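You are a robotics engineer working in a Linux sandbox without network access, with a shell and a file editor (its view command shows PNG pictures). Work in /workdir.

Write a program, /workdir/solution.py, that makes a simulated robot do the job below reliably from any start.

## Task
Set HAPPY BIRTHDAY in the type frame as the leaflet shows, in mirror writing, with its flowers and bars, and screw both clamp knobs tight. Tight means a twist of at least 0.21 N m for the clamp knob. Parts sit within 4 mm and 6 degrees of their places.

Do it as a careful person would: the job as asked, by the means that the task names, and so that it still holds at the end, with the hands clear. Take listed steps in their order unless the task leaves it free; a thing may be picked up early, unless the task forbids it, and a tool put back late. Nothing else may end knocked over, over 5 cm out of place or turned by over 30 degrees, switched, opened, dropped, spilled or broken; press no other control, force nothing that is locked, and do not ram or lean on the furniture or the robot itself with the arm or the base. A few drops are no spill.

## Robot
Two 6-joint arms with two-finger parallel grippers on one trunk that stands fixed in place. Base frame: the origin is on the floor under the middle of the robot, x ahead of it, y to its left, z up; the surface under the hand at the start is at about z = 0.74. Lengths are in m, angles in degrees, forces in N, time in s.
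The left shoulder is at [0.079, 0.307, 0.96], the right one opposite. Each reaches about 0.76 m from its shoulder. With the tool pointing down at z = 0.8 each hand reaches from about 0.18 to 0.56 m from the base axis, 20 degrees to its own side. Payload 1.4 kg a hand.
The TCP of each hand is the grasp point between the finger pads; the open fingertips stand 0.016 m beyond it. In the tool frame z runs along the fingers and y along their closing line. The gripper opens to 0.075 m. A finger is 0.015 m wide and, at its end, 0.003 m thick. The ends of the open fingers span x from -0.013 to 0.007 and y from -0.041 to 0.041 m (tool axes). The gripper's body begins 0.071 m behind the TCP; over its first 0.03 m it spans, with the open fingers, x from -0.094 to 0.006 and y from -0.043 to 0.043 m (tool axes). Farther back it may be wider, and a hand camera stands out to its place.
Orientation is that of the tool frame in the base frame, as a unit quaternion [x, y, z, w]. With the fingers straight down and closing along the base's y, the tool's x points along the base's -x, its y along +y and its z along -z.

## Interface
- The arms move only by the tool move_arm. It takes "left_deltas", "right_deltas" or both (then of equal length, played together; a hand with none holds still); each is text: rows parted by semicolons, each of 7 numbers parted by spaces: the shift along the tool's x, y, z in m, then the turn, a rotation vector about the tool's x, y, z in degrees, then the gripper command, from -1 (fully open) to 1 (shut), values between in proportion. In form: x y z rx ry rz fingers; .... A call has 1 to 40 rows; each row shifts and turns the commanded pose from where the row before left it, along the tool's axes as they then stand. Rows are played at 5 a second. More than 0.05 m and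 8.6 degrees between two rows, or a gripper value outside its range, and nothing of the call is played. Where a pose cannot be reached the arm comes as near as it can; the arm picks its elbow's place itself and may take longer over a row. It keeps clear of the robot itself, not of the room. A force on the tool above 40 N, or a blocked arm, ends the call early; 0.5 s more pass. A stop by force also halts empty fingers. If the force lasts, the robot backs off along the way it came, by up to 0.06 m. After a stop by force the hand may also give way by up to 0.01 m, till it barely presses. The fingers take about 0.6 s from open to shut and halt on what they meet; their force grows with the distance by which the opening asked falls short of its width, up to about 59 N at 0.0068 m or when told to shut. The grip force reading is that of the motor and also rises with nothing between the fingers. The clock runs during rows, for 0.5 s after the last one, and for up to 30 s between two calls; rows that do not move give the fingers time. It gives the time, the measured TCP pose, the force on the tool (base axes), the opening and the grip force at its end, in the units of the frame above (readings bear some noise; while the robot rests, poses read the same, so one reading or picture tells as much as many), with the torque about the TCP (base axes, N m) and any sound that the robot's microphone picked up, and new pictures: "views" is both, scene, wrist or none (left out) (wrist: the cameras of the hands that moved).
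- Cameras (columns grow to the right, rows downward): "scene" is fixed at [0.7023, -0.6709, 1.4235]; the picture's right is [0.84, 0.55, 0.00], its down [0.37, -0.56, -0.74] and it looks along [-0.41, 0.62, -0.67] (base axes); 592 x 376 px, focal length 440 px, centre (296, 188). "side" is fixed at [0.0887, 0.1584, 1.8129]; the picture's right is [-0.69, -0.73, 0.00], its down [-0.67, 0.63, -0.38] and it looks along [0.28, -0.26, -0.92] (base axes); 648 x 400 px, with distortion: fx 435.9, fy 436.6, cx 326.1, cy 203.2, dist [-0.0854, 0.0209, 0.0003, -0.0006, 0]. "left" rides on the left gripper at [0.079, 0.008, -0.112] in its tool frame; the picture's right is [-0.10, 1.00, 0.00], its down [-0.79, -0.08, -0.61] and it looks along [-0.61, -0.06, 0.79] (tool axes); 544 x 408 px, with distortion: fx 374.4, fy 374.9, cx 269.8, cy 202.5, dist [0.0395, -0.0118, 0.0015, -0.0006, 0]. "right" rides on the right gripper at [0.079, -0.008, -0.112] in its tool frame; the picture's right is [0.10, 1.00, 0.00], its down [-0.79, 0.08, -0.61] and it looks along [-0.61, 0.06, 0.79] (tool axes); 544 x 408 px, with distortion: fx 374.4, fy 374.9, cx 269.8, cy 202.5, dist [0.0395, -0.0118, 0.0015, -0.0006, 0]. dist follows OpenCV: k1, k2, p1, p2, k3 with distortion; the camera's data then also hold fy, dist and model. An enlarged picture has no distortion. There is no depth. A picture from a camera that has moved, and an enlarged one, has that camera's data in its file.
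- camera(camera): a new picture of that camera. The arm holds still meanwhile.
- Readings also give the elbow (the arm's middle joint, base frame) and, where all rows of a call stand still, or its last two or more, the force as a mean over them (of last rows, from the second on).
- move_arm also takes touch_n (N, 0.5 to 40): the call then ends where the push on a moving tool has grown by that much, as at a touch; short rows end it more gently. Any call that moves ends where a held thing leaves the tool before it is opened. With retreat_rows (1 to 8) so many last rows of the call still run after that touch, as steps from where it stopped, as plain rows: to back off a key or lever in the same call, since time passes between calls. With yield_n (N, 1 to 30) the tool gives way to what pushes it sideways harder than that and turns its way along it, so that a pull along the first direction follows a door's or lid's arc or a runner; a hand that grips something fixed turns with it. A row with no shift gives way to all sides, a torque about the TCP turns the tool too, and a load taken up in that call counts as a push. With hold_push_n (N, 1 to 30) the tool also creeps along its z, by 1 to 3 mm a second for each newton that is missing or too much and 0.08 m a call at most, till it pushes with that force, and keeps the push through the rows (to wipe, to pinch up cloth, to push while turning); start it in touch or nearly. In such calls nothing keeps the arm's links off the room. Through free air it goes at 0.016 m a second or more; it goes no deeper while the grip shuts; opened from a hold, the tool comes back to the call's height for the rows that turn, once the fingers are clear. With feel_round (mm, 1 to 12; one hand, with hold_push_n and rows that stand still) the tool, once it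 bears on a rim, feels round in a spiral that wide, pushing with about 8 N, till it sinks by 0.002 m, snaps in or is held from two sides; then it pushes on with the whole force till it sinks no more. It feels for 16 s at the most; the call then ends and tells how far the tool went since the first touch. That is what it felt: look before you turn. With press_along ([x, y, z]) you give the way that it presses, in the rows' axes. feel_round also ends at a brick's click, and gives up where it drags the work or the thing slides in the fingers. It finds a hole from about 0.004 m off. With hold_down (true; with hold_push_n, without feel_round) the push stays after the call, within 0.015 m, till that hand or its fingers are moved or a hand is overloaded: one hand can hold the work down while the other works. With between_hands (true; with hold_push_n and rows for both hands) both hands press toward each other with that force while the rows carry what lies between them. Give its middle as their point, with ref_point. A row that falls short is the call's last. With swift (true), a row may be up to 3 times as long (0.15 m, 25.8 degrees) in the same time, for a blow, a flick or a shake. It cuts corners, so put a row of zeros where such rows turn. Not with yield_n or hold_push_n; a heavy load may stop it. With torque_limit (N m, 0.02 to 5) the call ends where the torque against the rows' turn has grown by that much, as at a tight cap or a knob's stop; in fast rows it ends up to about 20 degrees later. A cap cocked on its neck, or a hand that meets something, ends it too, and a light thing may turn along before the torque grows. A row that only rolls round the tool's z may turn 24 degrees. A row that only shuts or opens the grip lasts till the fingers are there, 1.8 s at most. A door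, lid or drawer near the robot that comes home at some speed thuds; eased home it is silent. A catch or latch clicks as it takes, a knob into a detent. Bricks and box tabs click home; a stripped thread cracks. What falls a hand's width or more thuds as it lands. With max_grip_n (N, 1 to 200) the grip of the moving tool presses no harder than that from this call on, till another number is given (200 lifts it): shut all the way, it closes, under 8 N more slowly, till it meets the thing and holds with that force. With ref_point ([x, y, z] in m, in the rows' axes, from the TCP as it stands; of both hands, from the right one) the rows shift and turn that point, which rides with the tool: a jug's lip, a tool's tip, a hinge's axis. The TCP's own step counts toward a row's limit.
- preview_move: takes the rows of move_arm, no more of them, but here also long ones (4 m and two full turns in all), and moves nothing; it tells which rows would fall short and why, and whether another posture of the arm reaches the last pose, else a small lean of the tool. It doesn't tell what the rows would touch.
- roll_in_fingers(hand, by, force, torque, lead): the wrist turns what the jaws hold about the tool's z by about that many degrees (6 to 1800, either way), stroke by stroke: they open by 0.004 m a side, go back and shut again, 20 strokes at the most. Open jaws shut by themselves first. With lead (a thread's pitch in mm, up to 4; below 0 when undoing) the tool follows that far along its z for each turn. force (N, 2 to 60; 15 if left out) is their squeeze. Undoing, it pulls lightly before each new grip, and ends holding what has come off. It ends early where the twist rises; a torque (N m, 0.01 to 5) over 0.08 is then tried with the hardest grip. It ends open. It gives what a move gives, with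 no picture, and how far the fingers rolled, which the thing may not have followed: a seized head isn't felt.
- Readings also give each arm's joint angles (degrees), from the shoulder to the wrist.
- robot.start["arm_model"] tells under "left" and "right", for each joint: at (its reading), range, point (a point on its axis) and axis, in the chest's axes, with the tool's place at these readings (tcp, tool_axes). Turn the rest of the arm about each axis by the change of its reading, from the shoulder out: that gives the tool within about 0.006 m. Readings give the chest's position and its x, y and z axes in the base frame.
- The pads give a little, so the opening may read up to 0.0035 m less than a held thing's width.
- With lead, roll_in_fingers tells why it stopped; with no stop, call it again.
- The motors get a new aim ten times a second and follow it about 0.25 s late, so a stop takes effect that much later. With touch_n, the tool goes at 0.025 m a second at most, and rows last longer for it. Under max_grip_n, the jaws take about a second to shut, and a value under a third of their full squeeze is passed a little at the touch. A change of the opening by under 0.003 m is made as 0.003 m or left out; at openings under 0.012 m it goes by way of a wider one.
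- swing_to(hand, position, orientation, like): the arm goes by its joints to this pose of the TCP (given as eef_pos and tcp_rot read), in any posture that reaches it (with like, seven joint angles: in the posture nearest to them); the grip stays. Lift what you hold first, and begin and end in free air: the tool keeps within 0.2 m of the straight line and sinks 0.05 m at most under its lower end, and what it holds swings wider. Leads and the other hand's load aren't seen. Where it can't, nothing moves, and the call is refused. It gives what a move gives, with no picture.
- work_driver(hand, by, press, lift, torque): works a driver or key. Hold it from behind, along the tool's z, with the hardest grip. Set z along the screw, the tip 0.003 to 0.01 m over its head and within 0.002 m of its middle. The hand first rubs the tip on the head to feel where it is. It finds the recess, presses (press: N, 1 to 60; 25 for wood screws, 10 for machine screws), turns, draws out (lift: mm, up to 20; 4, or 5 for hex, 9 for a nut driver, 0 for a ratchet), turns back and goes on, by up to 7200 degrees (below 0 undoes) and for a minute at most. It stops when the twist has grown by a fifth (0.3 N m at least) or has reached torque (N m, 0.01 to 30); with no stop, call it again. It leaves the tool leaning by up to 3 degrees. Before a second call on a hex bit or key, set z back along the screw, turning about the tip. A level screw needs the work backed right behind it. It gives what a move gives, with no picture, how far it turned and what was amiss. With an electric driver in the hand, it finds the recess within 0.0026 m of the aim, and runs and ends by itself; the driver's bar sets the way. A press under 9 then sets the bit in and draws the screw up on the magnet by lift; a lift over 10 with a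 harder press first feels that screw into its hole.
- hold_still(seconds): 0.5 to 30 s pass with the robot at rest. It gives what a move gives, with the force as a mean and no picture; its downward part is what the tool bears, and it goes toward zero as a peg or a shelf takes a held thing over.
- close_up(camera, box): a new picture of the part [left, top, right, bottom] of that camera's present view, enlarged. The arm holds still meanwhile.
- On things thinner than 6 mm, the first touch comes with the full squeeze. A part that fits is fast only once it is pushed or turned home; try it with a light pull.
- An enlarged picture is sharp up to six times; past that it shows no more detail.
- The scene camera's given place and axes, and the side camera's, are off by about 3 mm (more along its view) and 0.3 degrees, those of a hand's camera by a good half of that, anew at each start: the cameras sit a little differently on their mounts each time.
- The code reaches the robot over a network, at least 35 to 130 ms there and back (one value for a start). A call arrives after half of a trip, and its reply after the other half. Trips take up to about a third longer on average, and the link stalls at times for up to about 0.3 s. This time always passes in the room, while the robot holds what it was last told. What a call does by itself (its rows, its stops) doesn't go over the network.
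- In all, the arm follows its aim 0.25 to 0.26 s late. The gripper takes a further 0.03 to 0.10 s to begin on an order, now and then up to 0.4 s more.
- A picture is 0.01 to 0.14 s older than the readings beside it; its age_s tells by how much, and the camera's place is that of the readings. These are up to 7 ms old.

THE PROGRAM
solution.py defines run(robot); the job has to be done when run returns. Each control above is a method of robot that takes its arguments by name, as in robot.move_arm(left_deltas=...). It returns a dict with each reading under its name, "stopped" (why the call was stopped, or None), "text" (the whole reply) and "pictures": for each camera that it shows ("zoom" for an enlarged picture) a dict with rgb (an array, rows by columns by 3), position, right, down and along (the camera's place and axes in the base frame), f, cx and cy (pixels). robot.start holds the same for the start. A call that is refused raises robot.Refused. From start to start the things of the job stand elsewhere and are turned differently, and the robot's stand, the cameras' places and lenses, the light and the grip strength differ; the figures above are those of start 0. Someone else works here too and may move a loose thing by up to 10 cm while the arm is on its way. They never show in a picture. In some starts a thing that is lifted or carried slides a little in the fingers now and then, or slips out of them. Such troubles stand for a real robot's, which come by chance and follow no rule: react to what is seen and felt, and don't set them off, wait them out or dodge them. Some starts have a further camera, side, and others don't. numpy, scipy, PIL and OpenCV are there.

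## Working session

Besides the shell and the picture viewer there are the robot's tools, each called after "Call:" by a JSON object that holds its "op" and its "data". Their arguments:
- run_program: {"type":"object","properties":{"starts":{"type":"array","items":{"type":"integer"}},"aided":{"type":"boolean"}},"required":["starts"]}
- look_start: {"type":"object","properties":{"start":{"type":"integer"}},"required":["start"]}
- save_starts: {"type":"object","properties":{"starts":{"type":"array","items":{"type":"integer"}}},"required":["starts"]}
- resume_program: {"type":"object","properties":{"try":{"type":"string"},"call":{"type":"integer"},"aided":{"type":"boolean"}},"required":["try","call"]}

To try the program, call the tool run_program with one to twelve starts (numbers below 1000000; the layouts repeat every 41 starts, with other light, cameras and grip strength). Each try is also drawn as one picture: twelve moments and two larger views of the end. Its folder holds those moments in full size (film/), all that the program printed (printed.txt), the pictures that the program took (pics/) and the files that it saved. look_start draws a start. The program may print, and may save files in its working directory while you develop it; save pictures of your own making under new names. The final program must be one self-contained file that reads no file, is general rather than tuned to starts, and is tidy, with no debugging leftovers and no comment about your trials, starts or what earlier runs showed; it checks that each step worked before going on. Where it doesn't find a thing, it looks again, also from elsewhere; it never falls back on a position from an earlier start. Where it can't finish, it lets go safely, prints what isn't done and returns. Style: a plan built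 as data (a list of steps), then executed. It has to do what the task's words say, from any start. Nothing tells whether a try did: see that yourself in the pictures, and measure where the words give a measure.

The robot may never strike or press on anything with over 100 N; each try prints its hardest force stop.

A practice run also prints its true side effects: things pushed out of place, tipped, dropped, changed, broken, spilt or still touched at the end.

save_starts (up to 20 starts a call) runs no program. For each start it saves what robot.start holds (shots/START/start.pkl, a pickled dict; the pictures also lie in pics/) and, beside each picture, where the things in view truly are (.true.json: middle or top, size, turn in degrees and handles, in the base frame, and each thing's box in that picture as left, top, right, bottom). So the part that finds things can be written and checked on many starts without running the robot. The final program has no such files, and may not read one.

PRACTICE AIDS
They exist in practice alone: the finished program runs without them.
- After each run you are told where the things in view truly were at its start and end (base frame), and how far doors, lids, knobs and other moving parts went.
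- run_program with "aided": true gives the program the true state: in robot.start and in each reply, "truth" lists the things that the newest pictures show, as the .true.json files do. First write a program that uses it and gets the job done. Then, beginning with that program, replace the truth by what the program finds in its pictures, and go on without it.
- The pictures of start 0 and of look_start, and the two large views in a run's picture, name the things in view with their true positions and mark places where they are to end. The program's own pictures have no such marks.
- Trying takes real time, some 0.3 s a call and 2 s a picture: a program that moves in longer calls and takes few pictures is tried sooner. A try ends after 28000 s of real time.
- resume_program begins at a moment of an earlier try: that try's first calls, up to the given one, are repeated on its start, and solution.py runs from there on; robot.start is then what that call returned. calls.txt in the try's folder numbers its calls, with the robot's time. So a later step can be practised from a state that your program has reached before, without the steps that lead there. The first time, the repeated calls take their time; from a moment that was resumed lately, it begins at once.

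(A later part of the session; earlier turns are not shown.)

```bash
cd /workdir; cat src/f_plan.py
```

```text
# ---------------------------------------------------------------- choosing a grip and a way in

TIP = np.array([0.001, 0, FINGERTIP])
FINGER_BODY = Solids.around(FINGER[:8], FINGER[4:])
RELAY_COST, SWITCH_COST, TURN_COST = 7, 1, 25


@dataclass
class Grip:
    """The tool's pose in a thing's own axes, and the thing's width between the fingers.

    A rough grip may turn the thing against the pads, and only serves to take it to a better place on the table.
    """
    T: np.ndarray
    width: float
    cost: float
    rough: bool = False


@dataclass
class Seat:
    """Where a thing goes, in the frame's axes: poses in free air, poses in touch, and how it lies when let go.

    The fingers open by release each, and then shove it that far toward the far rail.
    """
    clear: list
    touch: list
    home: np.ndarray
    release: float
    axis: np.ndarray = None
    shove: float = 0.0
    stud: bool = False


@dataclass
class Stroke:
    """The shut fingers of a hand, turned as T, go from start to end, aiming lower by press; that moves a thing by way."""
    cost: float
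    hand: str = None
    T: np.ndarray = None
    start: np.ndarray = None
    end: np.ndarray = None
    way: np.ndarray = None
    press: float = 0.0


@dataclass
class Move:
    """A thing at T is taken to a seat, or, with none, to wherever its grasp then allows."""
    cost: float
    thing: Thing
    T: np.ndarray
    hand: str
    grip: Grip
    seat: Seat
    opening: float = None


def distrust(tool, failed, width=20 * DEG):
    """A cost for turning the hand much as it was in these poses, in which it failed."""
    return sum(5 * np.exp(-(offset(tool, T)[3:] ** 2).sum() / width ** 2) for T in failed)


def gripping_faces(kind):
    """For each way to close on an upright thing: the turn, the width, places along it (mm) and the fingertips' height."""
    if kind == 'knob':
        return [(yaw * DEG, 2 * KNOB_RADIUS, [0], KNOB_HEAD + 2 * MM) for yaw in range(0, 180, 15)]
    if kind == 'clamp':
        return [(0, HANDLE[1], [0], CLAMP[2] + 6 * MM), (np.pi / 2, HANDLE[0], [0], CLAMP[2] + 5 * MM)]
    if kind == 'bar':
        return [(0, BAR[1], [0, -20, 20, -40, 40], 7 * MM)]
    return [(0, DEPTH, [0, -2, -4], WOOD - 9.5 * MM), (np.pi / 2, WIDTH[kind], [0], WOOD - 11 * MM)]


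def exact_grips(kind):
    slide = 20 if kind == 'bar' else 3
    return [Grip(downward([x * MM, 0, z], yaw + back, lean * DEG) @ shift(-TIP), width, ((lean - 12) / 25) ** 2 + (x / slide) ** 2 / 2)
            for yaw, width, places, z in gripping_faces(kind) for x, back, lean in itertools.product(places, (0, np.pi), range(-10, 45, 10))]


def pinch_lines(kind):
    """The ways across a thing that is not round, however it lies: the line, the width and its middle."""
    middle = SHAPES[kind].middle
    if kind == 'clamp':
        return ([(axis, HANDLE @ axis, (CLAMP[2] + HANDLE[2] / 2) * Z) for axis in (X, Y)]
                + [(axis, CLAMP @ axis, [x, 0, CLAMP[2] / 2]) for axis in (Y, Z) for x in (-0.025, 0.025)])
    if kind == 'bar':
        return [(axis, BAR @ axis, middle + x * X) for axis in (Y, Z) for x in (0, -0.035, 0.035)]
    return [(X, WIDTH[kind], middle), (Y, DEPTH, middle), (Z, RELIEF, middle)]


def squared(grasp, kind, width):
    """A rough grasp once the pads have turned the thing flat against them; the opening tells which faces they hold."""
    line = grasp[1, :3]
    level = unit(line * [1, 1, 0])
    options = [(level, width)] if kind == 'knob' else [(axis * np.copysign(1, axis @ line), across) for axis, across, _ in pinch_lines(kind)]
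    if kind in WIDTH:
        options.append((level, np.hypot(WIDTH[kind], DEPTH) - 2 * MM))
    axis, _ = min(options, key=lambda option: abs(option[1] - width - MM) / (8 * MM) - option[0] @ line)
    spin = np.cross(grasp[:3, :3] @ axis, Y)
    return turn(unit(spin + 1e-12) * np.arccos(min(1, axis @ line)), TIP) @ grasp


def rough_grips(kind):
    faces = [(*face, 0) for face in gripping_faces(kind)]
    skews, tilts = [0] if kind == 'knob' else [0, -8, 8, -16, 16], [0, -12, 12]
    if kind in WIDTH:
        faces = [(yaw, width, [0, 6 - (WIDTH[kind] + DEPTH - width) / 2 / MM], z, 0) for yaw, width, _, z, _ in faces]
        faces += [(s * np.arctan2(WIDTH[kind], DEPTH), np.hypot(WIDTH[kind], DEPTH), [0], WOOD - 9 * MM, 2) for s in (-1, 1)]
        faces += [(0, DEPTH, [0], WOOD - 4.5 * MM, 3)]
    elif kind != 'knob':
        width = (BAR if kind == 'bar' else CLAMP)[1]
        faces += [(0, width, [-66, -52, 52, 66] + [-32, 32] * (kind == 'clamp'), 8 * MM, 0)]
        skews, tilts = [0, -4, 4], [0, -10, 10, -20, 20, -28, 28]
    options = []
    for yaw, width, places, z, cost in faces:
        for x, back, skewed, tilt, lean in itertools.product(places, (0, 180), skews, tilts, [*range(-35, 45, 7), 46, 50]):
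            past = 6 * np.sin(lean * DEG) * (kind == 'knob')
            T = (flat(0, 0, yaw + back * DEG, z + max(0, abs(tilt) - 12) * 0.15 * MM) @ flat((x + past) * MM, 0, skewed * DEG, 0)
                 @ turn(tilt * DEG * X) @ downward(np.zeros(3), 0, lean * DEG))
            awry = (skewed / 12) ** 2 + (tilt / 9) ** 2 + abs(x) / 4 if kind in WIDTH else (skewed / 3) ** 2 + (tilt / 12) ** 2 + abs(x) / 30
            options.append(Grip(T @ shift(-TIP), width + 0.2 * MM * (abs(skewed) + abs(tilt)), cost + awry + (lean / 40) ** 2, True))
    return options


def any_grips(thing):
    """Grips for a thing that lies anyhow; the less deep the fingers reach, the dearer."""
    R, options = thing.T[:3, :3], []
    if thing.kind == 'knob':
        level = np.arctan2(R[2, 1], R[2, 0]) + np.pi / 2
        lines = [(rot((level + a * DEG) * Z)[:, 0], 2 * KNOB_RADIUS, (KNOB_HEAD + KNOB_TOP) / 2 * Z) for a in range(0, 180, 45)]
    else:
        lines = pinch_lines(thing.kind)
    for (axis, width, centre), sign, lean in itertools.product(lines, (1, -1), (-36, -28, -15, 0, 15, 30, 40, 46, 52)):
        if abs(R[2] @ axis) < 0.72:
            down = unit(axis * (R[2] @ axis) - R[2])
            T = pose(np.c_[np.cross(sign * axis, down), sign * axis, down], centre) @ turn(-lean * DEG * Y)
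            options += [Grip(T @ shift(depth * MM * Z - TIP), width, cost + (lean / 50) ** 2, True)
                        for depth, cost in ((4, 0), (1, 1), (-2.5, 4), (-4.5, 7), (-6, 11))]
    return options


GRIPS = {kind: exact_grips(kind) for kind in STOCK}


def block_seat(x, y, gap, height, shove):
    """A block goes in tipped back, so that the far finger clears the bar, and slides up to its right neighbour."""
    home = flat(x - 1.5 * MM, y, -np.pi / 2, BED)
    tipped = turn(-20 * DEG * Y, home[:3, 3] - DEPTH / 2 * X) @ home
    clear, touch = [(0, gap, 24 * MM), (0, gap, height)], [(0, -3 * MM, height), (0, -2.5 * MM, -MM)]
    return Seat(*[[shift(p) @ tipped for p in points] for points in (clear, touch)], shift(1.5 * MM * X) @ home, 7 * MM, X, shove)


def bar_seat(x, gap, shove):
    """A bar goes in right end first, slides up to the side rail and is levelled."""
    home = flat(x - gap, 0, np.pi / 2, BED)
    corner = home[:3, 3] - [BAR[1] / 2, INSIDE[1] - 1 * MM, 0]
    clear, touch = [(0, 5, 24, 5), (0, 5, 3, 5)], [(0, -4, 2, 5), (0, -3.5, -1, 0)]
    return Seat(*[[shift(np.array(p[:3]) * MM) @ turn(p[3] * DEG * X, corner) @ turn(-15 * DEG * Y, corner) @ home for p in points]
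                  for points in (clear, touch)], shift(gap * bool(shove) * X) @ home, 3.5 * MM, X, shove)


def clamp_seat(x):
    """The clamp bar is slid up level to the type, above the studs' posts, then goes down like a spacing bar."""
    home = flat(x, 0, np.pi / 2, BED)
    corner = home[:3, 3] - [0, INSIDE[1] - 1 * MM, 0]
    back = (STUDS[0, 0] + 2.3 * MM - x + CLAMP[1] / 2) / 2 / MM
    clear = [(back, 5, 30, 0), (back, 5, 17, 0)]
    touch = [(3.5, 5, 16, 0), (2, 5, -0.5, 4.8), (1.5, -5, 0, 4.8), (1.5, -4.5, -2, 0)]
    return Seat(*[[shift(np.array(p[:3]) * MM) @ turn(p[3] * DEG * X, corner) @ home for p in points] for points in (clear, touch)],
                home, 3 * MM)


def knob_seat(stud, yaw=0.0):
    """A knob is brought over its stud and pressed lightly onto it."""
    top = flat(*stud, yaw, STUD_TOP)
    return Seat([shift(z * MM * Z) @ top for z in (10, 3)], [shift(-8 * MM * Z) @ top], shift(-3 * MM * Z) @ top, 6 * MM, stud=True)


def table_seat(home, held=None):
    """A place on the table; the thing may be let go tilted, as held, to drop back on its face."""
    held = home if held is None else held
    return Seat([shift(10 * MM * Z) @ held], [shift(-1.5 * MM * Z) @ held], home, 6 * MM)


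class Planner:
    def __init__(self, world):
        self.world, self.failed_grips, self.failed_spots = world, [], []

    def awkwardness(self, points):
        """How far these points lie outside the part of the table where the hands work well."""
        hemmed = np.maximum(0, 0.075 - self.world.easel.gap(points * [1, 1, 0] + (TABLE + 0.07) * Z))
        return np.maximum(0, remoteness(points) - 0.55) + np.maximum(0, 0.28 - points[:, 0]) + hemmed

    def crowding(self, tools, openings, thing):
        """A cost for the hand's nearness to anything but this thing at these poses."""
        world, gap = self.world, 1.0
        centre = tools[-1][:3, 3]
        room = world.solids([thing], centre, 0.2)
        corners = np.vstack([apply(t.T, t.shape.corners) for t in world.things if t is not thing])
        corners = corners[np.linalg.norm(corners - centre, axis=1) < 0.08]
        for T, opening in itertools.product(tools, openings):
            points = apply(T, hand_points(opening))
            body = points[:len(HAND_POINTS)]
            local = apply(inv(T), corners)
            local[:, 1] = abs(local[:, 1]) - opening / 2
            gap = min(gap, room.gap(points).min(), points[:, 2].min() - TABLE, body[:, 2].min() - TABLE - 0.008,
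                      room.gap(body).min() - 0.005, FINGER_BODY.gap(local).min(initial=1))
        return np.inf if gap < -2 * MM else (max(0, 3.5 * MM - gap) / (1.5 * MM)) ** 2

    def taking(self, T, grip, thing):
        """The cost of the hand's way down to a thing at T, and how wide it opens for that."""
        tools = [raised(T @ grip.T, z) for z in (0.02, 0.01, 0)]
        options, shut = [], self.crowding(tools[2:], [grip.width], thing)
        for spare, cost in ((0.018, 0), (0.011, 2), (0.007, 6)):
            if not options or min(options)[0] > cost:
                options.append((max(shut, self.crowding(tools, [grip.width + spare], thing)) + cost, grip.width + spare))
        return min(options)

    def putting(self, seat, grip, thing):
        frame = self.world.frame.T
        last = seat.touch[-1]
        rest = pose(last[:3, :3], last[:3, 3] + (seat.home[:3, 3] - last[:3, 3]) * [0, 1, 0] + MM * Z)
        return max(self.crowding([frame @ T @ grip.T for T in seat.clear], [grip.width], thing),
                   self.crowding([frame @ rest @ grip.T], [grip.width, grip.width + 2 * seat.release], thing))

    def reach(self, hand, poses, options):
        """Strain of the arm for each of the thing's poses (first axes) and grips (last axis), there and above."""
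        tools = poses[..., None, :, :] @ np.array([grip.T for grip in options])
        return np.maximum(self.world.strain(hand, tools), self.world.strain(hand, raised(tools, 0.03)))

    def swivel(self, hand, stud, tool):
        """The longest clockwise turn, from one heading to another, of a knob on this stud with the tool so placed on it."""
        yaws = np.arange(360, -360, -4) * DEG
        poses = self.world.frame.T @ np.array([flat(*stud, yaw, POST_TOP + 8 * MM) for yaw in yaws])
        costs = self.reach(hand, poses, [Grip(tool, 0, 0)])[:, 0]
        run = max((list(run) for free, run in itertools.groupby(range(len(yaws)), lambda k: costs[k] < 4) if free), key=len, default=[0])
        return yaws[run[0]], yaws[run[-1]]

    def final_grips(self, hand, thing, seat):
        """The cost of each grip for bringing the thing into its seat with this hand."""
        options, frame = GRIPS[thing.kind], self.world.frame.T
        if seat.stud:
            leans = {round(grip.T[2, 0], 3): grip.T for grip in options}
            sweeps = {lean: -np.diff(self.swivel(hand, seat.home[:2, 3], T))[0] for lean, T in leans.items()}
            return np.array([20 / sweep + 4 * abs(grip.T[2, 0]) if (sweep := sweeps[round(grip.T[2, 0], 3)]) > 1 else np.inf for grip in options])
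        costs = 2 * self.reach(hand, frame @ np.array(seat.clear + seat.touch), options).max(0)
        for k, grip in enumerate(options):
            if seat.axis is not None and abs((seat.home @ grip.T)[:3, 1] @ seat.axis) < 0.9:
                costs[k] = np.inf
            if np.isfinite(costs[k]):
                costs[k] += grip.cost + self.putting(seat, grip, thing) + distrust(grip.T, self.failed_grips, 12 * DEG)
        return costs

    def seat_cost(self, kind, seat):
        return min(self.final_grips(hand, Thing(kind, None), seat).min() for hand in SIDE)

    def free_spots(self, thing):
        """Poses on the table, among the other things, with room around them."""
        world = self.world
        area = ConvexHull([t.T[:2, 3] for t in world.things] + world.found_at).equations
        spots = grid(np.arange(0.2, 0.7, 0.025), np.arange(-0.5, 0.55, 0.025), [TABLE])
        spots = spots[(spots[:, :2] @ area[:, :2].T + area[:, 2]).max(1) < -0.005]
        for spot in self.failed_spots[-4:]:
            spots = spots[np.linalg.norm(spots - spot, axis=1) > 0.07]
        room = world.solids([thing])
        gaps = room.gap(spots + 4 * MM * Z)
        poses = np.array([flat(x, y, yaw) for (x, y, _), yaw in
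                          itertools.product(spots[gaps >= min(0.036, np.percentile(gaps, 90))], np.arange(0, 360, 30) * DEG)])
        if thing.shape.radius > 0.05:
            gaps = np.array([room.gap(apply(T, np.linspace([-0.085, 0, 0.004], [0.085, 0, 0.004], 9))).min() for T in poses])
            poses = poses[gaps >= min(0.024, np.percentile(gaps, 98))]
        return poses

    def relays(self, thing, T, hand, options, spots, onward):
        """Moves of a thing at T to one of these spots, from each of which it costs onward to go on."""
        costs = self.reach(hand, T, options) + [grip.cost for grip in options]
        moves = []
        for k in np.flatnonzero(np.isfinite(costs)):
            totals = costs[k] + onward + self.reach(hand, spots, [options[k]])[:, 0] + 4 * np.linalg.norm(spots[:, :3, 3] - T[:3, 3], axis=1)
            moves += [Move(RELAY_COST + totals[i], thing, T, hand, options[k], table_seat(self.world.in_frame(spots[i])))
                      for i in np.argsort(totals)[:12:4] if np.isfinite(totals[i])]
        return moves

    def plan(self, things, seat, busy):
        """The best next move for one of these things: into the seat, or to a place on the table that suits it better."""
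        kind = things[0].kind
        final = {hand: self.final_grips(hand, things[0], seat) + SWITCH_COST * (hand != busy) for hand in SIDE}
        options, moves = GRIPS[kind], []
        starts = [(thing, thing.T @ turn(yaw * Z)) for thing in things for yaw in (0, np.pi)[:1 + (kind in TWO_WAYS)]]
        for (thing, T), hand in itertools.product(starts, SIDE):
            costs = self.reach(hand, T, options) + final[hand]
            moves += [Move(cost, thing, T, hand, grip, seat) for cost, grip in zip(costs, options) if np.isfinite(cost)]
        best, least = self.cheapest(moves, seat), min(costs.min() for costs in final.values())
        if best is None or best.cost > RELAY_COST + least:
            spots = self.free_spots(things[0])
            onward = np.min([(self.reach(hand, spots, options) + final[hand]).min(1) for hand in SIDE], 0)
            moves = [move for (thing, T), hand in itertools.product(starts, SIDE) for move in self.relays(thing, T, hand, options, spots, onward)]
            best = self.cheapest(moves, seat, best)
        if best is None or best.cost > 3 * RELAY_COST + least:
            best = self.cheapest([move for thing in things for move in self.rough_moves(thing, 2.5 * RELAY_COST + least)], seat, best)
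        return best

    def rough_moves(self, thing, onward=0.0):
        options, moves = rough_grips(thing.kind), []
        for hand in SIDE:
            costs = self.reach(hand, thing.T, options) + [grip.cost for grip in options]
            moves += [Move(costs[k] + onward, thing, thing.T, hand, options[k], None) for k in np.argsort(costs)[:200] if np.isfinite(costs[k])]
        return moves

    def turning(self, kind, R, spots):
        """For a thing on its side at each of these spots, the least strain of a grip that can stand it up."""
        T = lying(kind, R)
        options = [grip for grip in any_grips(Thing(kind, T)) if grip.T[2, 2] < -0.45 and grip.cost < 1]
        return np.min([self.reach(hand, spots @ T, options) for hand in SIDE], (0, 2), initial=TURN_COST)

    def resting_places(self, thing, here):
        """For each way in which a thing can lie: the turn, the free spots and their costs; the nearer to upright, the cheaper."""
        kind, spots = thing.kind, self.free_spots(thing)
        bother = 4 * np.linalg.norm(spots[:, :3, 3] - here, axis=1) + 200 * self.awkwardness(spots[:, :3, 3])
        return [(R, spots, bother + TURN_COST * rank + (self.turning(kind, R, spots) if rank == 1 and kind != 'bar' else 0))
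                for rank, R in attitudes(kind)]

    def set_downs(self, kind, hand, grip, places):
        """Seats at these resting places for a thing in this grip, with their costs."""
        seats = []
        for R, spots, bother in places:
            tilts = [a * R @ grip.T[:3, 1] for a in (0, -12, 12, -22, 22)] + [a * X for a in (-38, 38) if kind == 'bar' and abs(R[2, 2]) > 0.5]
            for tilt in tilts:
                held = lying(kind, rot(tilt * DEG) @ R)
                tool = held @ grip.T
                if tool[2, 2] < -0.55 and apply(tool, HAND_POINTS)[:, 2].min() > 0.01:
                    costs = self.reach(hand, spots @ held, [grip])[:, 0] + bother + min(6, tilt @ tilt / 11 ** 2)
                    seats += [(costs[i], table_seat(self.world.in_frame(spots[i]) @ lying(kind, R), self.world.in_frame(spots[i]) @ held))
                              for i in np.argsort(costs)[:20:4] if np.isfinite(costs[i])]
        return seats

    def righting(self, thing):
        """The best move to bring a fallen thing to the table, upright or nearer to it."""
        moves, places, options = [], self.resting_places(thing, thing.middle), any_grips(thing)
        options = [grip for grip in options if np.isfinite(self.taking(thing.T, grip, thing)[0])]
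        for hand in SIDE if options else ():
            moves += [Move(cost + grip.cost + more, thing, thing.T, hand, grip, seat)
                      for cost, grip in zip(self.reach(hand, thing.T, options), options) if np.isfinite(cost)
                      for more, seat in self.set_downs(thing.kind, hand, grip, places)]
        return self.cheapest(moves, None)

    def cheapest(self, moves, seat, best=None):
        """The best of these moves once the room for the hand is reckoned in."""
        for move in sorted(moves, key=lambda move: move.cost):
            if best is not None and move.cost > best.cost:
                break
            extra, move.opening = self.taking(move.T, move.grip, move.thing)
            extra += distrust(move.T @ move.grip.T, move.thing.failures[1:])
            relay = move.seat is not None and move.seat is not seat and np.isfinite(extra)
            move.cost += extra + (self.putting(move.seat, move.grip, move.thing) if relay else 0)
            if move.cost < (best.cost if best else np.inf):
                best = move
        return best

    def takeable(self, thing):
        """The least cost of gripping a thing where it lies."""
        options = GRIPS[thing.kind]
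        moves = [Move(cost, thing, thing.T, hand, grip, None) for hand in SIDE
                 for cost, grip in zip(self.reach(hand, thing.T, options), options) if np.isfinite(cost)]
        return getattr(self.cheapest(moves, None), 'cost', np.inf)

    def best_stroke(self, strokes, touched):
        """The best of these strokes once the room for the hand is reckoned in."""
        best, at_start = Stroke(np.inf), {}
        for stroke in sorted(strokes, key=lambda stroke: stroke.cost):
            key = stroke.T.tobytes()
            if stroke.cost < best.cost and key not in at_start:
                at_start[key] = self.crowding([shift(stroke.start + z * Z) @ stroke.T for z in (0.015, 0)], [0], touched)
            stroke.cost += at_start.get(key, 0)
            if touched and stroke.cost < best.cost:
                stroke.cost += distrust(stroke.T, touched.failures[1:])
                stroke.cost += self.crowding([shift(share * stroke.end - 2 * MM * Z) @ stroke.T for share in (0.5, 1)], [0], touched)
            best = min(best, stroke, key=lambda stroke: stroke.cost)
        return best

    def stroke_strain(self, hand, turns, *places):
        """The arm's greatest strain with each of these turns at these places."""
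        tools = np.array([turns] * len(places))
        for stack, place in zip(tools, places):
            stack[:, :3, 3] += place
        return self.world.strain(hand, tools).max(0)

    def pushing(self, start, end):
        way = unit(end - start)
        turns = np.array([turn(-tilt * np.cross(Z, way)) @ downward(np.zeros(3), np.arctan2(way[1], way[0]) + yaw, lean) @ shift(-TIP)
                          for tilt, yaw, lean in grid([10, 20, 30, 40], [-90, 0, 90, 180], range(-10, 45, 10)) * DEG])
        return self.best_stroke([Stroke(cost + 3 * (1 + T[2, 2]), hand, T, start, end) for hand in SIDE
                                 for cost, T in zip(self.stroke_strain(hand, turns, start, end, start + 0.025 * Z), turns)], None)

    def free_ways(self, thing):
        """For each direction in which a thing can slide to a handier place: the way, and a cost that falls with the gain."""
        room, paper, ways = self.world.solids([thing]), KDTree(self.world.paper), []
        rim = apply(thing.T, thing.shape.edges[:, :3]) * [1, 1, 0] + (TABLE + 3 * MM) * Z
        least = min(4 * MM, room.gap(rim).min() - MM)
        for yaw in np.arange(0, 360, 10) * DEG:
            steps = np.arange(1, 7)[:, None] * 7 * MM * rot(yaw * Z)[:, 0]
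            free = np.array(list(itertools.takewhile(lambda way: room.gap(rim + way).min() > least, steps))).reshape(-1, 3)
            gains = self.awkwardness(thing.middle[None]) - self.awkwardness(thing.middle + free)
            shoves = np.cumsum([paper.query(rim + way)[0].min() < 7 * MM for way in free])
            costs = [200 * max(0, 0.02 - room.gap(rim + way).min()) + 4 * shove - 400 * gain for way, shove, gain in zip(free, shoves, gains)]
            ways += [(way, cost) for way, cost, gain in zip(free, costs, gains) if cost == min(costs) and gain > 8 * MM]
        return ways

    def hooks(self, thing, yaw):
        """Poses of the shut hand, reaching along this heading, in which its fingertips lie just over a thing's far rim."""
        ahead, fingers = rot(yaw * Z)[:, 0], hand_points(0)[len(HAND_POINTS):]
        column = thing.middle + np.arange(40)[:, None] * MM * Z
        line = column[thing.solids.gap(column) < 0][-2] + np.arange(90)[:, None] * MM * ahead
        rim, heights, poses = line[thing.solids.gap(line) < 0][-1], np.arange(-10, 16)[:, None, None] * MM * Z, []
        for lean, roll in grid([30, 40, 46, 50, 54, 57, 60, 63, 66], [0, -45, 45, -75, 75, -90, 90]) * DEG:
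            T = downward(rim, yaw, lean) @ turn(roll * Z) @ shift(-TIP)
            T = shift((4 * MM - ((apply(T, fingers[fingers[:, 2] > FINGERTIP - MM]) - rim) @ ahead).min()) * ahead) @ T
            points = apply(T, fingers[fingers[:, 2] > -0.03]) + heights
            free = (thing.solids.gap(points.reshape(-1, 3)).reshape(len(heights), -1).min(1) > 0) & (points[..., 2].min(1) > TABLE + 5 * MM)
            poses += [shift(height) @ T for height in heights[free][:1, 0]]
        return np.array([T for T in poses if apply(T, HAND_POINTS)[:, 2].min() > TABLE + 8 * MM]).reshape(-1, 4, 4)

    def drawing(self, thing):
        """The best stroke to draw a thing to a handier place by leaning on its far rim, without tipping it."""
        strokes, ways, extents = [], self.free_ways(thing), np.ptp(thing.shape.corners, axis=0)
        tall, press = abs(thing.T[2, :3]) @ extents, (12 + 8 * WEIGHT.get(thing.kind, 0)) * MM
        for hand, aside in itertools.product(SIDE, np.arange(-40, 41, 10) * DEG):
            out = thing.middle - shoulder(hand)
            yaw = np.arctan2(out[1], out[0]) + aside
            turns = self.hooks(thing, yaw) if np.hypot(*out[:2]) < 0.77 else ()
            for way, gain in ways if len(turns) else ():
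                askew = np.arccos(np.clip(-unit(way) @ rot(yaw * Z)[:, 0], -1, 1)) / (25 * DEG)
                tipping = 1.5 * (tall * abs(unit(way) @ thing.T[:3, :3]) / extents).max() ** 6
                start, end = 2 * MM * Z, way + 5 * MM * unit(way)
                costs = self.stroke_strain(hand, turns, start, end, 0.03 * Z) + gain + askew ** 2 + tipping
                strokes += [Stroke(cost, hand, T, start, end, way, press) for cost, T in zip(costs, turns) if np.isfinite(cost) and askew < 2.5]
        return self.best_stroke(strokes, thing)
```

```bash
cd /workdir; cat src/b_shapes.py; cat dev/full.py dev/resume.py dev/s.sh dev/t.sh dev/ckpt.py dev/rec.py
```

```text
# ---------------------------------------------------------------- shapes

WARM, INK, ANY, NONE = range(4)
DEPTH, WOOD, RELIEF = 29.9 * MM, 20.4 * MM, 22.7 * MM
WIDTH = dict(zip('*HAPYBIRTDSEN', np.array([27, 22, 24, 19, 23, 20, 12, 21.4, 18, 21, 19.5, 18.5, 23.4]) * MM))
GLYPHS = {
    'H': '-9.7,-12.5 -3.5,-12.5 -3.5,-3.2 3.5,-3.2 3.5,-12.5 9.7,-12.5 9.7,12.5 3.5,12.5 3.5,3.3 -3.5,3.3 -3.5,12.5 -9.7,12.5',
    'A': '-10.8,-12.5 -4.4,-12.5 -3.5,-9.1 3.5,-9.1 4.4,-12.5 10.8,-12.5 3.7,12.5 -3.7,12.5|0,5.5 2.2,-3.3 -2.2,-3.3',
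    'P': '-8.2,4 -7.5,-.5 -5.6,-3.2 -2.6,-4.4 2.1,-4.4 2.1,-12.5 8.2,-12.5 8.2,12.5 -2.6,12.5 -5.6,11.3 -7.5,8.6'
         '|2.1,6.6 2.1,1.4 -1,1.4 -2.1,4 -1,6.6',
    'Y': '-3,-12.5 3,-12.5 3,-2.6 10.1,12.5 3.6,12.5 0,4.4 -3.6,12.5 -10.1,12.5 -3,-2.6',
    'B': '-5.5,.6 -8,-2 -8.7,-5.5 -7.7,-9.9 -4.2,-12.5 8.7,-12.5 8.7,12.5 -3.6,12.5 -7.4,10 -8.3,6 -7.6,2.7'
         '|2.7,7 2.7,2.8 -1.4,2.8 -2.2,4.9 -1.4,7|2.7,-2.5 2.7,-6.6 -1.9,-6.6 -2.8,-4.5 -1.9,-2.5',
    'I': '-3.1,-12.5 3.1,-12.5 3.1,12.5 -3.1,12.5',
    'R': '-9.2,-12.5 -2.5,-12.5 .6,-3.6 3.1,-3.6 3.1,-12.5 9.2,-12.5 9.2,12.5 -3.2,12.5 -6.5,11 -8.5,7.6 -8.8,3.5 -7.6,-.1 -5.5,-2.7'
         '|3.1,6.4 3.1,2.3 -1.6,2.3 -2.7,4.3 -1.6,6.4',
    'T': '-2.6,-12.5 2.6,-12.5 2.6,6 7.7,6 7.7,12.5 -7.7,12.5 -7.7,6 -2.6,6',
    'D': '-9.2,0 -8.6,-5 -6.8,-9.1 -3.7,-11.6 1,-12.5 9.2,-12.5 9.2,12.5 1,12.5 -3.7,11.6 -6.8,9.1 -8.6,5'
         '|3,6.5 3,-6.5 0,-6.4 -2.1,-4.7 -2.8,0 -2.1,4.7 0,6.4',
    'S': '0,12.5 -4,11.8 -7,9.5 -8.3,3.9 -3,3.9 -2,6.4 1,6.7 2.2,5 1,3.9 -5,1.6 -7.4,-1 -8.1,-5 -6.9,-9.5 -4,-11.8 0,-12.5 '
         '3.8,-11.8 6.8,-9.3 7.9,-4.4 2.6,-4.4 1.4,-6.9 -1.6,-6.9 -2.3,-5.1 -.8,-4 5,-2.1 7.7,.6 8.3,4.5 6.9,9.6 4,11.9',
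    'E': '8,-12.5 8,12.5 -7.7,12.5 -7.7,6.4 2.2,6.4 2.2,3.1 -6.2,3.1 -6.2,-2.8 2.2,-2.8 2.2,-6.4 -8,-6.4 -8,-12.5',
    'N': '-10.3,-12.5 -4.4,-12.5 4.2,.5 4.2,-12.5 10.3,-12.5 10.3,12.5 4.4,12.5 -4.2,-.5 -4.2,12.5 -10.3,12.5',
}
TWO_WAYS = {'*', 'H', 'I', 'S', 'N', 'bar', 'clamp'}
LONG = ('bar', 'clamp')
BAR = np.array([162, 18, 15]) * MM
CLAMP, HANDLE = np.array([162, 23.5, 14.8]) * MM, np.array([23.7, 11.7, 14]) * MM
KNOB_RADIUS, KNOB_HEAD, KNOB_TOP, FLANGE_RADIUS, FLANGE_TOP = np.array([12.5, 12, 22.7, 13.9, 1.5]) * MM
INSIDE = np.array([74.4, 81.9]) * MM
BED, RAIL, RAIL_TOP, POST_TOP, STUD_TOP = np.array([5.7, 12.4, 15.2, 18.9, 31]) * MM
STUDS = np.array([[-55.2, -50], [-55.2, 50]]) * MM
LEAFLET, LEAFLET_LEAN = np.array([0.42, 0.297]), 30 * DEG


def rectangle(length, width, centre=(0, 0)):
    return np.array([[-1, -1], [1, -1], [1, 1], [-1, 1]]) * [length / 2, width / 2] + centre


def circle(radius, centre=(0, 0), n=16):
    t = np.arange(n) * 2 * np.pi / n
    return np.c_[np.cos(t), np.sin(t)] * radius / np.cos(np.pi / n) + centre


def glyph(kind):
    """Outlines of a block's raised mirror letter, each with the ink on its left."""
    if kind == '*':
        petal = (circle(0.95, n=10) * [3.9, 2.25] + [7.7, 0]) * MM
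        return [petal @ rot(k * np.pi / 4 * Z)[:2, :2] for k in range(8)]
    loops = [np.array([p.split(',') for p in text.split()], np.float32) for text in GLYPHS[kind].split('|')]
    return [p[::1 if (cv2.contourArea(p, True) > 0) == (k == 0) else -1].astype(float) * MM for k, p in enumerate(loops)]


def prism(outline, low, high):
    return np.array([[*p, z] for z in (low, high) for p in outline])


def prism_edges(outline, low, high, look, step):
    """Rows of: point, stride, the normals of both faces, and how it looks as an outline and as a crease."""
    rows, crease = [], NONE if look == INK else ANY
    ahead = np.roll(outline, -1, 0) - outline
    outward = unit(np.c_[ahead[:, 1], -ahead[:, 0], 0 * ahead[:, 0]])
    for i, (a, side, normal) in enumerate(zip(outline, ahead, outward)):
        lines = [([*a, z], [*side, 0], up, crease) for z, up in ((low, -Z), (high, Z))]
        if look != INK:
            lines.append(([*a, low], (high - low) * Z, outward[i - 1], crease if len(outline) == 4 else NONE))
        for start, span, other, inner in lines:
            n = max(1, round(np.linalg.norm(span) / step))
            stride = np.array(span) / n
            rows += [[*(start + stride * (k + 0.5)), *stride, *other, *normal, look, inner] for k in range(n)]
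    return np.array(rows)


class Solids:
    """Convex bodies, each as the planes of its faces."""

    def __init__(self, bodies):
        self.bodies = list(bodies)
        self.planes = np.vstack(self.bodies + [np.zeros((0, 4))])
        self.starts = np.cumsum([0] + [len(b) for b in self.bodies])[:-1]

    @staticmethod
    def around(*corner_sets):
        return Solids(np.unique(ConvexHull(c).equations.round(7), axis=0) for c in corner_sets)

    @staticmethod
    def join(many):
        return Solids(b for solids in many for b in solids.bodies)

    def at(self, T):
        M = inv(T)
        return Solids(b @ M for b in self.bodies)

    def gap(self, points):
        """How far each point is from the nearest body; below zero inside."""
        if not self.bodies:
            return np.ones(len(points))
        return np.maximum.reduceat(points @ self.planes[:, :3].T + self.planes[:, 3], self.starts, 1).min(1)

    def hide(self, points, eye, grow):
        """Which points are hidden from the eye."""
        if not self.bodies:
            return np.zeros(len(points), bool)
        out = points @ self.planes[:, :3].T + self.planes[:, 3] - grow
        rate = (eye - points) @ self.planes[:, :3].T + 1e-12
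        enter = np.maximum.reduceat(np.where(rate < 0, -out / rate, 0), self.starts, 1)
        leave = np.minimum.reduceat(np.where(rate > 0, -out / rate, 1), self.starts, 1)
        return (leave > np.maximum(enter, 0)).any(1)


class Shape:
    def __init__(self, prisms, look, step, letter=(), inner=()):
        self.hulls = [prism(*p) for p in (*prisms, *inner)]
        self.letter = [prism(loop, z, z)[:len(loop)] for z in (WOOD, RELIEF) for loop in letter]
        self.solids = Solids.around(*self.hulls)
        self.corners = np.vstack(self.hulls)
        self.radius = np.linalg.norm(self.corners, axis=1).max()
        self.middle = (self.corners.min(0) + self.corners.max(0)) / 2
        self.edges = np.vstack([prism_edges(*p, look, step) for p in prisms] + [prism_edges(loop, WOOD, RELIEF, INK, step) for loop in letter])


def frame_prisms():
    (x, y), r = INSIDE, RAIL
    parts = [(rectangle(2 * (x + r), 222.4 * MM), 0, BED)]
    for s, stud in zip((-1, 1), STUDS):
        parts += [(rectangle(r, 2 * (y + r), (s * (x + r / 2), 0)), BED, RAIL_TOP),
                  (rectangle(2 * x, r, (0, s * (y + r / 2))), BED, RAIL_TOP),
                  (circle(6.9 * MM, stud, 10), BED, POST_TOP), (circle(2.3 * MM, stud, 6), POST_TOP, STUD_TOP)]
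    return parts


SHAPES = {kind: Shape([(rectangle(width, DEPTH), 0, WOOD)], WARM, 3 * MM, glyph(kind)) for kind, width in WIDTH.items()}
SHAPES['bar'] = Shape([(rectangle(*BAR[:2]), 0, BAR[2])], WARM, 4 * MM)
SHAPES['clamp'] = Shape([(rectangle(*CLAMP[:2]), 0, CLAMP[2]), (rectangle(*HANDLE[:2]), CLAMP[2], CLAMP[2] + HANDLE[2])], ANY, 4 * MM)
SHAPES['knob'] = Shape([(circle(FLANGE_RADIUS), 0, FLANGE_TOP), (circle(KNOB_RADIUS), KNOB_HEAD, KNOB_TOP)], WARM, 4 * MM,
                       inner=[(circle(6.5 * MM, n=8), FLANGE_TOP, KNOB_HEAD)])
SHAPES['frame'] = Shape(frame_prisms(), ANY, 8 * MM)
EASEL = Solids.around(np.array([[x, y, z] for y in np.array([-1, 1]) * (LEAFLET[0] / 2 + 0.005) for x, z in
                                ((-0.003, 0), (0.15, 0), (0.15, 0.265))]))


def lying(kind, R):
    """The pose in which a thing, turned by R, touches a level floor, with its middle over the origin."""
    shape = SHAPES[kind]
    return pose(R, -(R @ shape.middle) * [1, 1, 0] - (np.vstack([shape.corners, *shape.letter]) @ R[2]).min() * Z)


def attitudes(kind):
    """The ways in which a thing can lie: how many quarter turns from upright, and the turn."""
    quarters = [0 * X, X, -X, 2 * X] + [Y, -Y] * (kind in WIDTH)
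    return [(int(abs(q).sum()) % (2 if kind == 'bar' else 4), rot(q * np.pi / 2)) for q in quarters]


FINGERTIP = 0.016
FINGER = np.array([[x, y, z] for z, back, thick in ((FINGERTIP, -.004, .003), (-.006, -.026, .007), (-.05, -.07, .03))
                   for x in (back, .006) for y in (0, thick)])


def outline_points(corners, step):
    """Points on the edges of a convex body."""
    faces = np.unique(ConvexHull(corners).equations.round(7), axis=0)
    on = (abs(corners @ faces[:, :3].T + faces[:, 3]) < 1e-6).astype(int)
    return np.unique(np.vstack([np.linspace(corners[a], corners[b], int(np.linalg.norm(corners[a] - corners[b]) / step) + 2)
                                for a, b in np.argwhere(np.triu(on @ on.T, 1) >= 2)]).round(5), axis=0)


FINGER_POINTS = np.vstack([outline_points(FINGER[:8], 5 * MM), outline_points(FINGER[4:], 15 * MM)])
PALM = prism(rectangle(0.1, 0.094, (-0.044, 0)), -0.12, -0.069)
CAMERA_POINTS = outline_points(prism(rectangle(0.028, 0.03, (0.084, 0)), -0.135, -0.102), 0.02)
HAND_POINTS = np.vstack([outline_points(PALM, 0.025), CAMERA_POINTS, np.linspace([0.025, 0, -0.12], [0.05, 0, -0.12], 2),
                         prism(circle(0.04, (-0.044, 0), 8), -0.2, -0.14)])


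def hand_points(*openings):
    return np.vstack([HAND_POINTS] + [(FINGER_POINTS + Y * w / 2) * [1, s, 1] for w in openings for s in (-1, 1)])


STAND_EDGE, STAND_HEIGHTS = 0.14, (0.8, 0.85)
SHY_POINTS = np.vstack([np.linspace(*ends, 4) for s in (-1, 1) for ends in (
    ([0, .022 * s, .009], [0, .04 * s, -.057]), ([0, .04 * s, -.057], [-.085, .045 * s, -.059]), ([.088, .008 * s, -.126], [0, 0, -.144]))])


def stand_gap(tools):
    """How much nearer to the robot's plate and shoulders the arm would go from each of these tool poses."""
    x, y, z = np.moveaxis(tools[..., :3, :3] @ SHY_POINTS.T + tools[..., :3, 3:], -2, 0)
    ahead, off = x - STAND_EDGE, np.maximum(STAND_HEIGHTS[0] - z, z - STAND_HEIGHTS[1])
    plate = np.hypot(np.maximum(ahead, 0), np.maximum(off, 0)) + np.minimum(np.maximum(ahead, off), 0)
    return np.minimum(plate, np.hypot(x - 0.06, abs(y) - 0.3) - 0.052).min(-1) - 0.034


def raised(tools, lift):
    """Tool poses lifted; near the robot's plate also drawn away from it, along the fingers' faces."""
    tools = shift(lift * Z) @ tools
    away = unit(np.cross(tools[..., :3, 1], Z) + 1e-9)
    away *= np.sign(away[..., :1])
    tools[..., :3, 3] += away * np.clip((0.025 - stand_gap(tools)) * away[..., 0] * 1.5, 0, min(0.8 * lift, 0.03))[..., None]
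    return tools


def hand_camera(side):
    u, _, w = np.linalg.svd([[-.0972 * side, -.787, -.6095], [.9953, -.0768 * side, -.06 * side], [0, -.6125, .7905]])
    return pose(u @ w, [0.0789, 0.008 * side, -0.1125])


HAND_CAMERA = {hand: hand_camera(side) for hand, side in SIDE.items()}



_run=run
def run(robot):
    t0=_time.time();rec=_Rec(robot)
    try: _run(rec)
    except Exception: _log(rec,_tb.format_exc());print(_tb.format_exc()[-300:])
    print('%.0f s'%(_time.time()-t0))
import builtins as _b
def print(*a,**k): _b.print(*a,**k) if k else _b.print(' '.join(map(str,a))[:330 if 'Error' in str(a) else 110])

def run(robot):
    t0=_time.time();rec=_Rec(robot)
    try:
        job,k=_load(rec,open('/workdir/tmp/resume.txt').read().split()[0])
        for a in job.arms.values(): a.__dict__.setdefault('dropped',None)
        exec(open('/workdir/tmp/hook.py').read(),globals(),{'job':job,'k':k})
    except Exception: _log(rec,_tb.format_exc());print(_tb.format_exc()[-300:])
    print('%.0f s'%(_time.time()-t0))
def steps(job,a,b):
    for step in PLAN[a:b]:
        job.log('==',step[0])
        t=carry_out(job,step)
        if t: print('stopped',t);return
#!/bin/sh
# compact log: s.sh run [from] [to]
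awk -v a=${2:-0} -v b=${3:-99999} '$1>=a && $1<=b' runs/$1/out.txt | grep -vE "${X:-pick (miss|set)|put (miss|set)|  grasp|  width|bar seats}" | sed 's/np.float64//g; s/  */ /g' | cut -c1-${W:-170}
#!/bin/sh
# troubles of all starts of a run
for d in /workdir/runs/$1_*; do echo "# $(basename $d) $(tail -1 $d/out.txt | cut -c1-11)"; grep -E "TROUBLE|REREAD|ENDS|proof|STOPPED|REFUSED|Error" $d/out.txt | sed 's/np.float64//g; s/TROUBLE //' | cut -c1-${W:-130} | head -${N:-12}; done

import pickle as _pickle, sys as _sys, types as _types
_mod=_sys.modules['solmod']=_types.ModuleType('solmod')
for _k,_v in list(globals().items()):
    if isinstance(_v,type) and _v.__module__==__name__: _v.__module__='solmod';setattr(_mod,_k,_v)
def _save(job,step,name=None):
    st=dict(step=step,n=job.robot.n,start=job.robot.start,job={k:v for k,v in job.__dict__.items() if k not in('robot','arms','planner')},
            arms={h:{k:v for k,v in a.__dict__.items() if k not in('robot','view','reply')} for h,a in job.arms.items()})
    _pickle.dump(st,open(name or 's%04d.pkl'%job.robot.n,'wb'))
def _load(robot,path):
    st=_pickle.load(open(path,'rb'));robot.start=st['start'];robot.n=st['n']
    job=Typesetter(robot);job.__dict__.update(st['job']);job.planner=Planner(job.world)
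    for k,v in World().__dict__.items(): job.world.__dict__.setdefault(k,v)
    for h,a in job.arms.items(): a.__dict__.update(st['arms'][h])
    w=job.world
    if len(w.errors['left'])==6:
        for at in (72,36): w.cov=np.insert(np.insert(w.cov,[at]*6,0,0),[at]*6,0,1)
        w.slots={k:(np.arange(42)+42*(i[0]>0) if k in SIDE else i+12) for k,i in w.slots.items()}
        for h in SIDE:
            w.errors[h]=np.vstack([w.errors[h],np.zeros(6)]);i=w.slots[h][36:];w.cov[i,i]=ARM_DOUBT[STRETCH]**2
    return job,st['step']
_carry=carry_out
def carry_out(job,step):
    if step in PLAN: _save(job,PLAN.index(step))
    return _carry(job,step)

import pickle as _pickle, time as _time, traceback as _tb, os as _os
np.set_printoptions(precision=3,suppress=True,linewidth=200)
def _thin(r):
    return {**r,'pictures':{k:{**p,'rgb':None} for k,p in r.get('pictures',{}).items()}}
class _Rec:
    def __init__(s,robot):
        s._r=robot;s.start=robot.start;s.Refused=robot.Refused;s.n=0;s.clock=0
        s._f=None if type(robot).__name__=='Fake' else open('log.pkl','wb')
        if s._f: _pickle.dump(_thin(robot.start),s._f)
    def __getattr__(s,name):
        fn=getattr(s._r,name)
        def call(**kw):
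            try: r=fn(**kw)
            except s.Refused as e:
                if s._f: _pickle.dump((name,kw,{'refused':str(e)}),s._f)
                s.n+=1;_log(s,'REFUSED',name,str(e)[:200]);raise
            if s._f: _pickle.dump((name,kw,_thin(r)),s._f);s._f.flush()
            s.n+=1;s.clock=r.get('clock',s.clock)
            if r.get('stopped'): _log(s,'STOPPED',name,r['stopped'])
            return r
        return call
_out=None
EASEL_CORNERS=np.array([[x, y, z] for y in (-LEAFLET[0] / 2, LEAFLET[0] / 2) for x, z in ((-0.003, 0), (0.15, 0), (0.15, 0.265))])
_at=Solids.at
def _at2(s,T):
    if s is EASEL: World.easel_T=T
    return _at(s,T)
Solids.at=_at2
def _log(robot,*a):
    global _out
    if _out is None: _out=open('out.txt','w')
    print('%4d %5.0f'%(getattr(robot,'n',0),getattr(robot,'clock',0)),*a,file=_out,flush=True)
Typesetter.log=lambda self,*a:_log(self.robot,*a)
def _overlay(view,items,k=2):
    im=cv2.resize(view.rgb,None,fx=k,fy=k,interpolation=cv2.INTER_CUBIC)
    edge=cv2.morphologyEx(cv2.resize(view.free,None,fx=k,fy=k),cv2.MORPH_GRADIENT,np.ones((2,2)))>0
    im[edge]=(90,90,255)
    free,view.free=view.free,np.ones_like(view.free)
    for shape,T,col in items:
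        e=seen_edges(view,shape,T,Solids([]))
        if len(e[0]):
            for p in view.pixels(apply(T,e[0])): cv2.circle(im,tuple(int(x) for x in ((p+.5)*k-.5)*16),16,col,-1,cv2.LINE_AA,4)
    view.free=free
    return im
_look=Typesetter.look
def _look2(self,arm,*a,**k):
    seen=_look(self,arm,*a,**k);view=arm.view
    items=[(t.shape,t.T,(0,255,0) if t in seen else (255,0,0)) for t in self.world.things if view.detail(t.middle)>.4 and abs(view.pixels(t.middle[None])[0]-view.centre).max()<(700 if t.shape.radius>.05 else 330)]
    if arm.held: items.append((arm.held.shape,arm.tool@arm.grasp,(0,255,255)))
    im=_overlay(view,items)
    if self.world.easel.bodies and hasattr(self.world,'easel_T'):
        for p in view.pixels(apply(self.world.easel_T,outline_points(EASEL_CORNERS,.01))): cv2.circle(im,tuple(int(x) for x in np.clip(p*2,-9,9999)),2,(255,0,255),-1)
    cv2.imwrite('o%04d.jpg'%self.robot.n,im[...,::-1],[cv2.IMWRITE_JPEG_QUALITY,85])
    return seen
Typesetter.look=_look2
```

```bash
cd /workdir; X=XXXX sh dev/s.sh 044_start29 525 580; sed -n '/^def fit_edges/,/^def seek_ends/p' src/c_vision.py
```

```text
 528 850 lies True [-0.2 0.6 -0. -0. 0. -0.6]
 528 850 == set Y of BIRTHDAY
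 528 850 move Y right cost 7.0 direct [ 0.562 -0.197] [ 9.519 -0. 23.799] [-0.643 0. -0.766] 0.0479
 535 864 pick miss True [ 1.8 -1.4 0.4 -0.1 0.2 -0.1]
 537 866 pick set [ 1.4 -0.6 -0.2 0.7 0. 0.1]
 538 868 width 0.0292 0.0299 57.0
 540 870 grasp [(array([ 0.1, 0.4, -0.1, -0. , 0.2, 0. ]), 0.59), (array([ 2.1, 0.4, 0.9, -0.1, 11.8, 0.2]), 0.83)]
 542 874 grasp [(array([-0.1, 0. , 0.1, -0. , 0.1, 0. ]), 0.83), (array([-0.8, 0.1, 1.3, -0.1, -0.2, 0.2]), 0.83)]
 544 876 grasp [(array([-0.1, 0. , 0.1, 0. , 0.2, 0. ]), 0.78), (array([-0.9, 0.1, 1.6, -0. , -0.1, 0.1]), 0.79)]
 544 876 put miss [ 1.3 -1.5 1.5 -0.3 -0. -0.1]
 544 876 put set [ 1.3 -1.5 1.5 -0.3 -0. -0.1]
 546 878 grasp [(array([-0.1, 0.2, 0. , 0. , 0.2, -0. ]), 0.65), (array([-0.7, 0.2, 1.1, 0. , 0.2, 0. ]), 0.65)]
 546 878 put miss [ 0.5 -0.3 2.3 0.2 -0.1 -0. ]
 549 882 put set [ 0.2 -1.3 0.9 -0.4 -0.2 -0.1]
 550 885 put down [ 0.5 6.1 7.2 0.7 -0.9 0.2]
 555 891 lies False [-0. 0. 0. -0. -0. 0.]
 559 898 inspected 0.016760804177570927 [ 1. 1.1 0. -0. -0. -1.2]
 562 910 inspected 0.0025678486655904085 [ 1.7 0.3 0.1 -0. -0. -1.2]
 562 910 == close up the second row
 562 910 short [(0.2), (0.1), (0.1), (0.2), (0.1), (-0.0), (0.2), (-1.4)]
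 562 910 == lay the clamp bar
 562 910 move clamp right cost 4.9 direct [ 0.574 -0.088] [ 0. 9.519 32.699] [-0. -0.643 -0.766] 0.0417
 569 924 pick miss True [-1. -0.9 0.8 0.1 -0.3 -0.2]
 569 924 pick set [-1. -0.9 0.8 0.1 -0.3 -0.2]
 570 925 width 0.0232 0.0237 56.7
 574 929 grasp [(array([ 0.1, 0.7, 0.1, -0.3, -0.2, 0.2]), 0.86), (array([ 0.1, 0.6, 0.1, -0.5, -0.2, 0.1]), 0.86)]
 576 933 grasp [(array([ 0.1, 0.7, 0.1, -0.4, 0.5, 0.3]), 0.9), (array([-0.4, 0.7, 0.6, -0.3, -1.7, 0.1]), 0.8)]
 578 935 grasp [(array([ 0.1, 0.7, 0.1, -0.3, 0.6, 0.3]), 0.9), (array([ 0.1, 0.7, 0.2, -0.4, 0.6, 0.3]), 0.91)]
 578 935 put miss [ 1.1 -0.8 -0.1 -0.2 0.4 -0.1]
 578 935 put set [ 1.1 -0.8 -0.1 -0.2 0.4 -0.1]
 580 938 grasp [(array([ 0. , 0.7, 0.3, -0.3, -0.5, 0.2]), 0.75), (array([-0.5, 0.6, 1.1, -0.6, -2.3, 0.1]), 0.89)]
 580 938 put miss [ 2.8 -0.6 1. 0.2 -2.7 0.1]
def fit_edges(view, shape, T, doubt, play, others):
    """Slide a shape onto the picture's edges from T, whose covariance is doubt, seeking as far as play."""
    stiffness, moved = np.linalg.inv(doubt), np.zeros(6)
    first = int(np.clip(2 + play * view.f / np.linalg.norm(apply(T, shape.middle) - view.eye), 5, 24))
    for reach, widths in ((first, (first / 4 + 1, 3, 2)), (6, (2, 1.5)), (4, (1.5, 1.2))):
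        edges = seen_edges(view, shape, T, others)
        if len(edges[0]) < 12:
            return None
        strength, normal, J = edge_profiles(view, edges, T, reach)
        expected = np.zeros(len(J))
        if not moved.any():
            slides = grid(*[np.arange(1 - reach, reach)] * 2)
            slides = slides[np.hypot(*slides.T) < reach]
            hits = (strength / (strength + 0.12))[np.arange(len(J)), np.rint(slides @ normal.T).astype(int) + reach]
            expected = normal @ slides[(hits.mean(1) - 0.05 * (slides ** 2).sum(1) / reach ** 2).argmax()]
        for width in widths:
            found, trust = nearest_peaks(strength, expected, width)
            info = J.T @ (J * trust[:, None]) / 2
            d = np.linalg.solve(info + stiffness, J.T @ (trust * found) / 2 - stiffness @ moved)
            expected = J @ d
        T, moved = nudge(T, d), moved + d
    good = (trust > 0.2) & (abs(found - expected) < 1.2)
    ink = edges[3] == INK
    share = min(part.mean() for part in (good, good[ink], good[~ink]) if len(part) >= 12)
    telling = good[ink if shape.letter else abs(unit(edges[1])[:, 0]) < 0.5]
    return Fit(T, info, J.T @ (trust * (found - expected)) / 2, edges[4], share, telling.sum() / max(len(telling), 20),
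               1 - telling.mean() if len(telling) >= 4 else np.nan, good.sum())


def seek_ends(view, shape, fit, doubt, others, farthest):
```

```bash
cd /workdir; ls runs/044_start29/o05[2-7]*; cat dev/mont.py; grep -h "put down" runs/04[014]_*/out.txt | wc -l
```

```text
runs/044_start29/o0520.jpg
runs/044_start29/o0522.jpg
runs/044_start29/o0528.jpg
runs/044_start29/o0533.jpg
runs/044_start29/o0535.jpg
runs/044_start29/o0540.jpg
runs/044_start29/o0542.jpg
runs/044_start29/o0544.jpg
runs/044_start29/o0546.jpg
runs/044_start29/o0555.jpg
runs/044_start29/o0557.jpg
runs/044_start29/o0559.jpg
runs/044_start29/o0562.jpg
runs/044_start29/o0567.jpg
runs/044_start29/o0569.jpg
runs/044_start29/o0574.jpg
runs/044_start29/o0576.jpg
runs/044_start29/o0578.jpg
import os
import sys, cv2, numpy as np, os
def mont(files,out,cols=3,scale=1):
    ims=[cv2.imread(f) if isinstance(f,str) else f[:,:,::-1].copy() for f in files]
    for f,im in zip(files,ims):
        if isinstance(f,str): cv2.putText(im,os.path.basename(f)[:-4],(5,15),0,.5,(0,255,255),1)
    H=max(i.shape[0] for i in ims);W=max(i.shape[1] for i in ims)
    ims=[cv2.copyMakeBorder(i,0,H-i.shape[0],0,W-i.shape[1],0) for i in ims]
    cols=min(cols,len(ims))
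    while len(ims)%cols: ims.append(np.zeros_like(ims[0]))
    m=np.vstack([np.hstack(ims[j:j+cols]) for j in range(0,len(ims),cols)])
    if scale!=1: m=cv2.resize(m,None,fx=scale,fy=scale,interpolation=cv2.INTER_AREA if scale<1 else cv2.INTER_CUBIC)
    cv2.imwrite(out,m)
if __name__=='__main__':
    mont([f for f in sys.argv[3:] if os.path.exists(f)],'/workdir/tmp/a.png',int(sys.argv[1]),float(sys.argv[2]))
693
```

```bash
cd /workdir/runs/044_start29; python3 ../../dev/mont.py 3 0.55 o0540.jpg o0546.jpg o0555.jpg o0557.jpg o0559.jpg o0562.jpg
```

```text
(no output)
```

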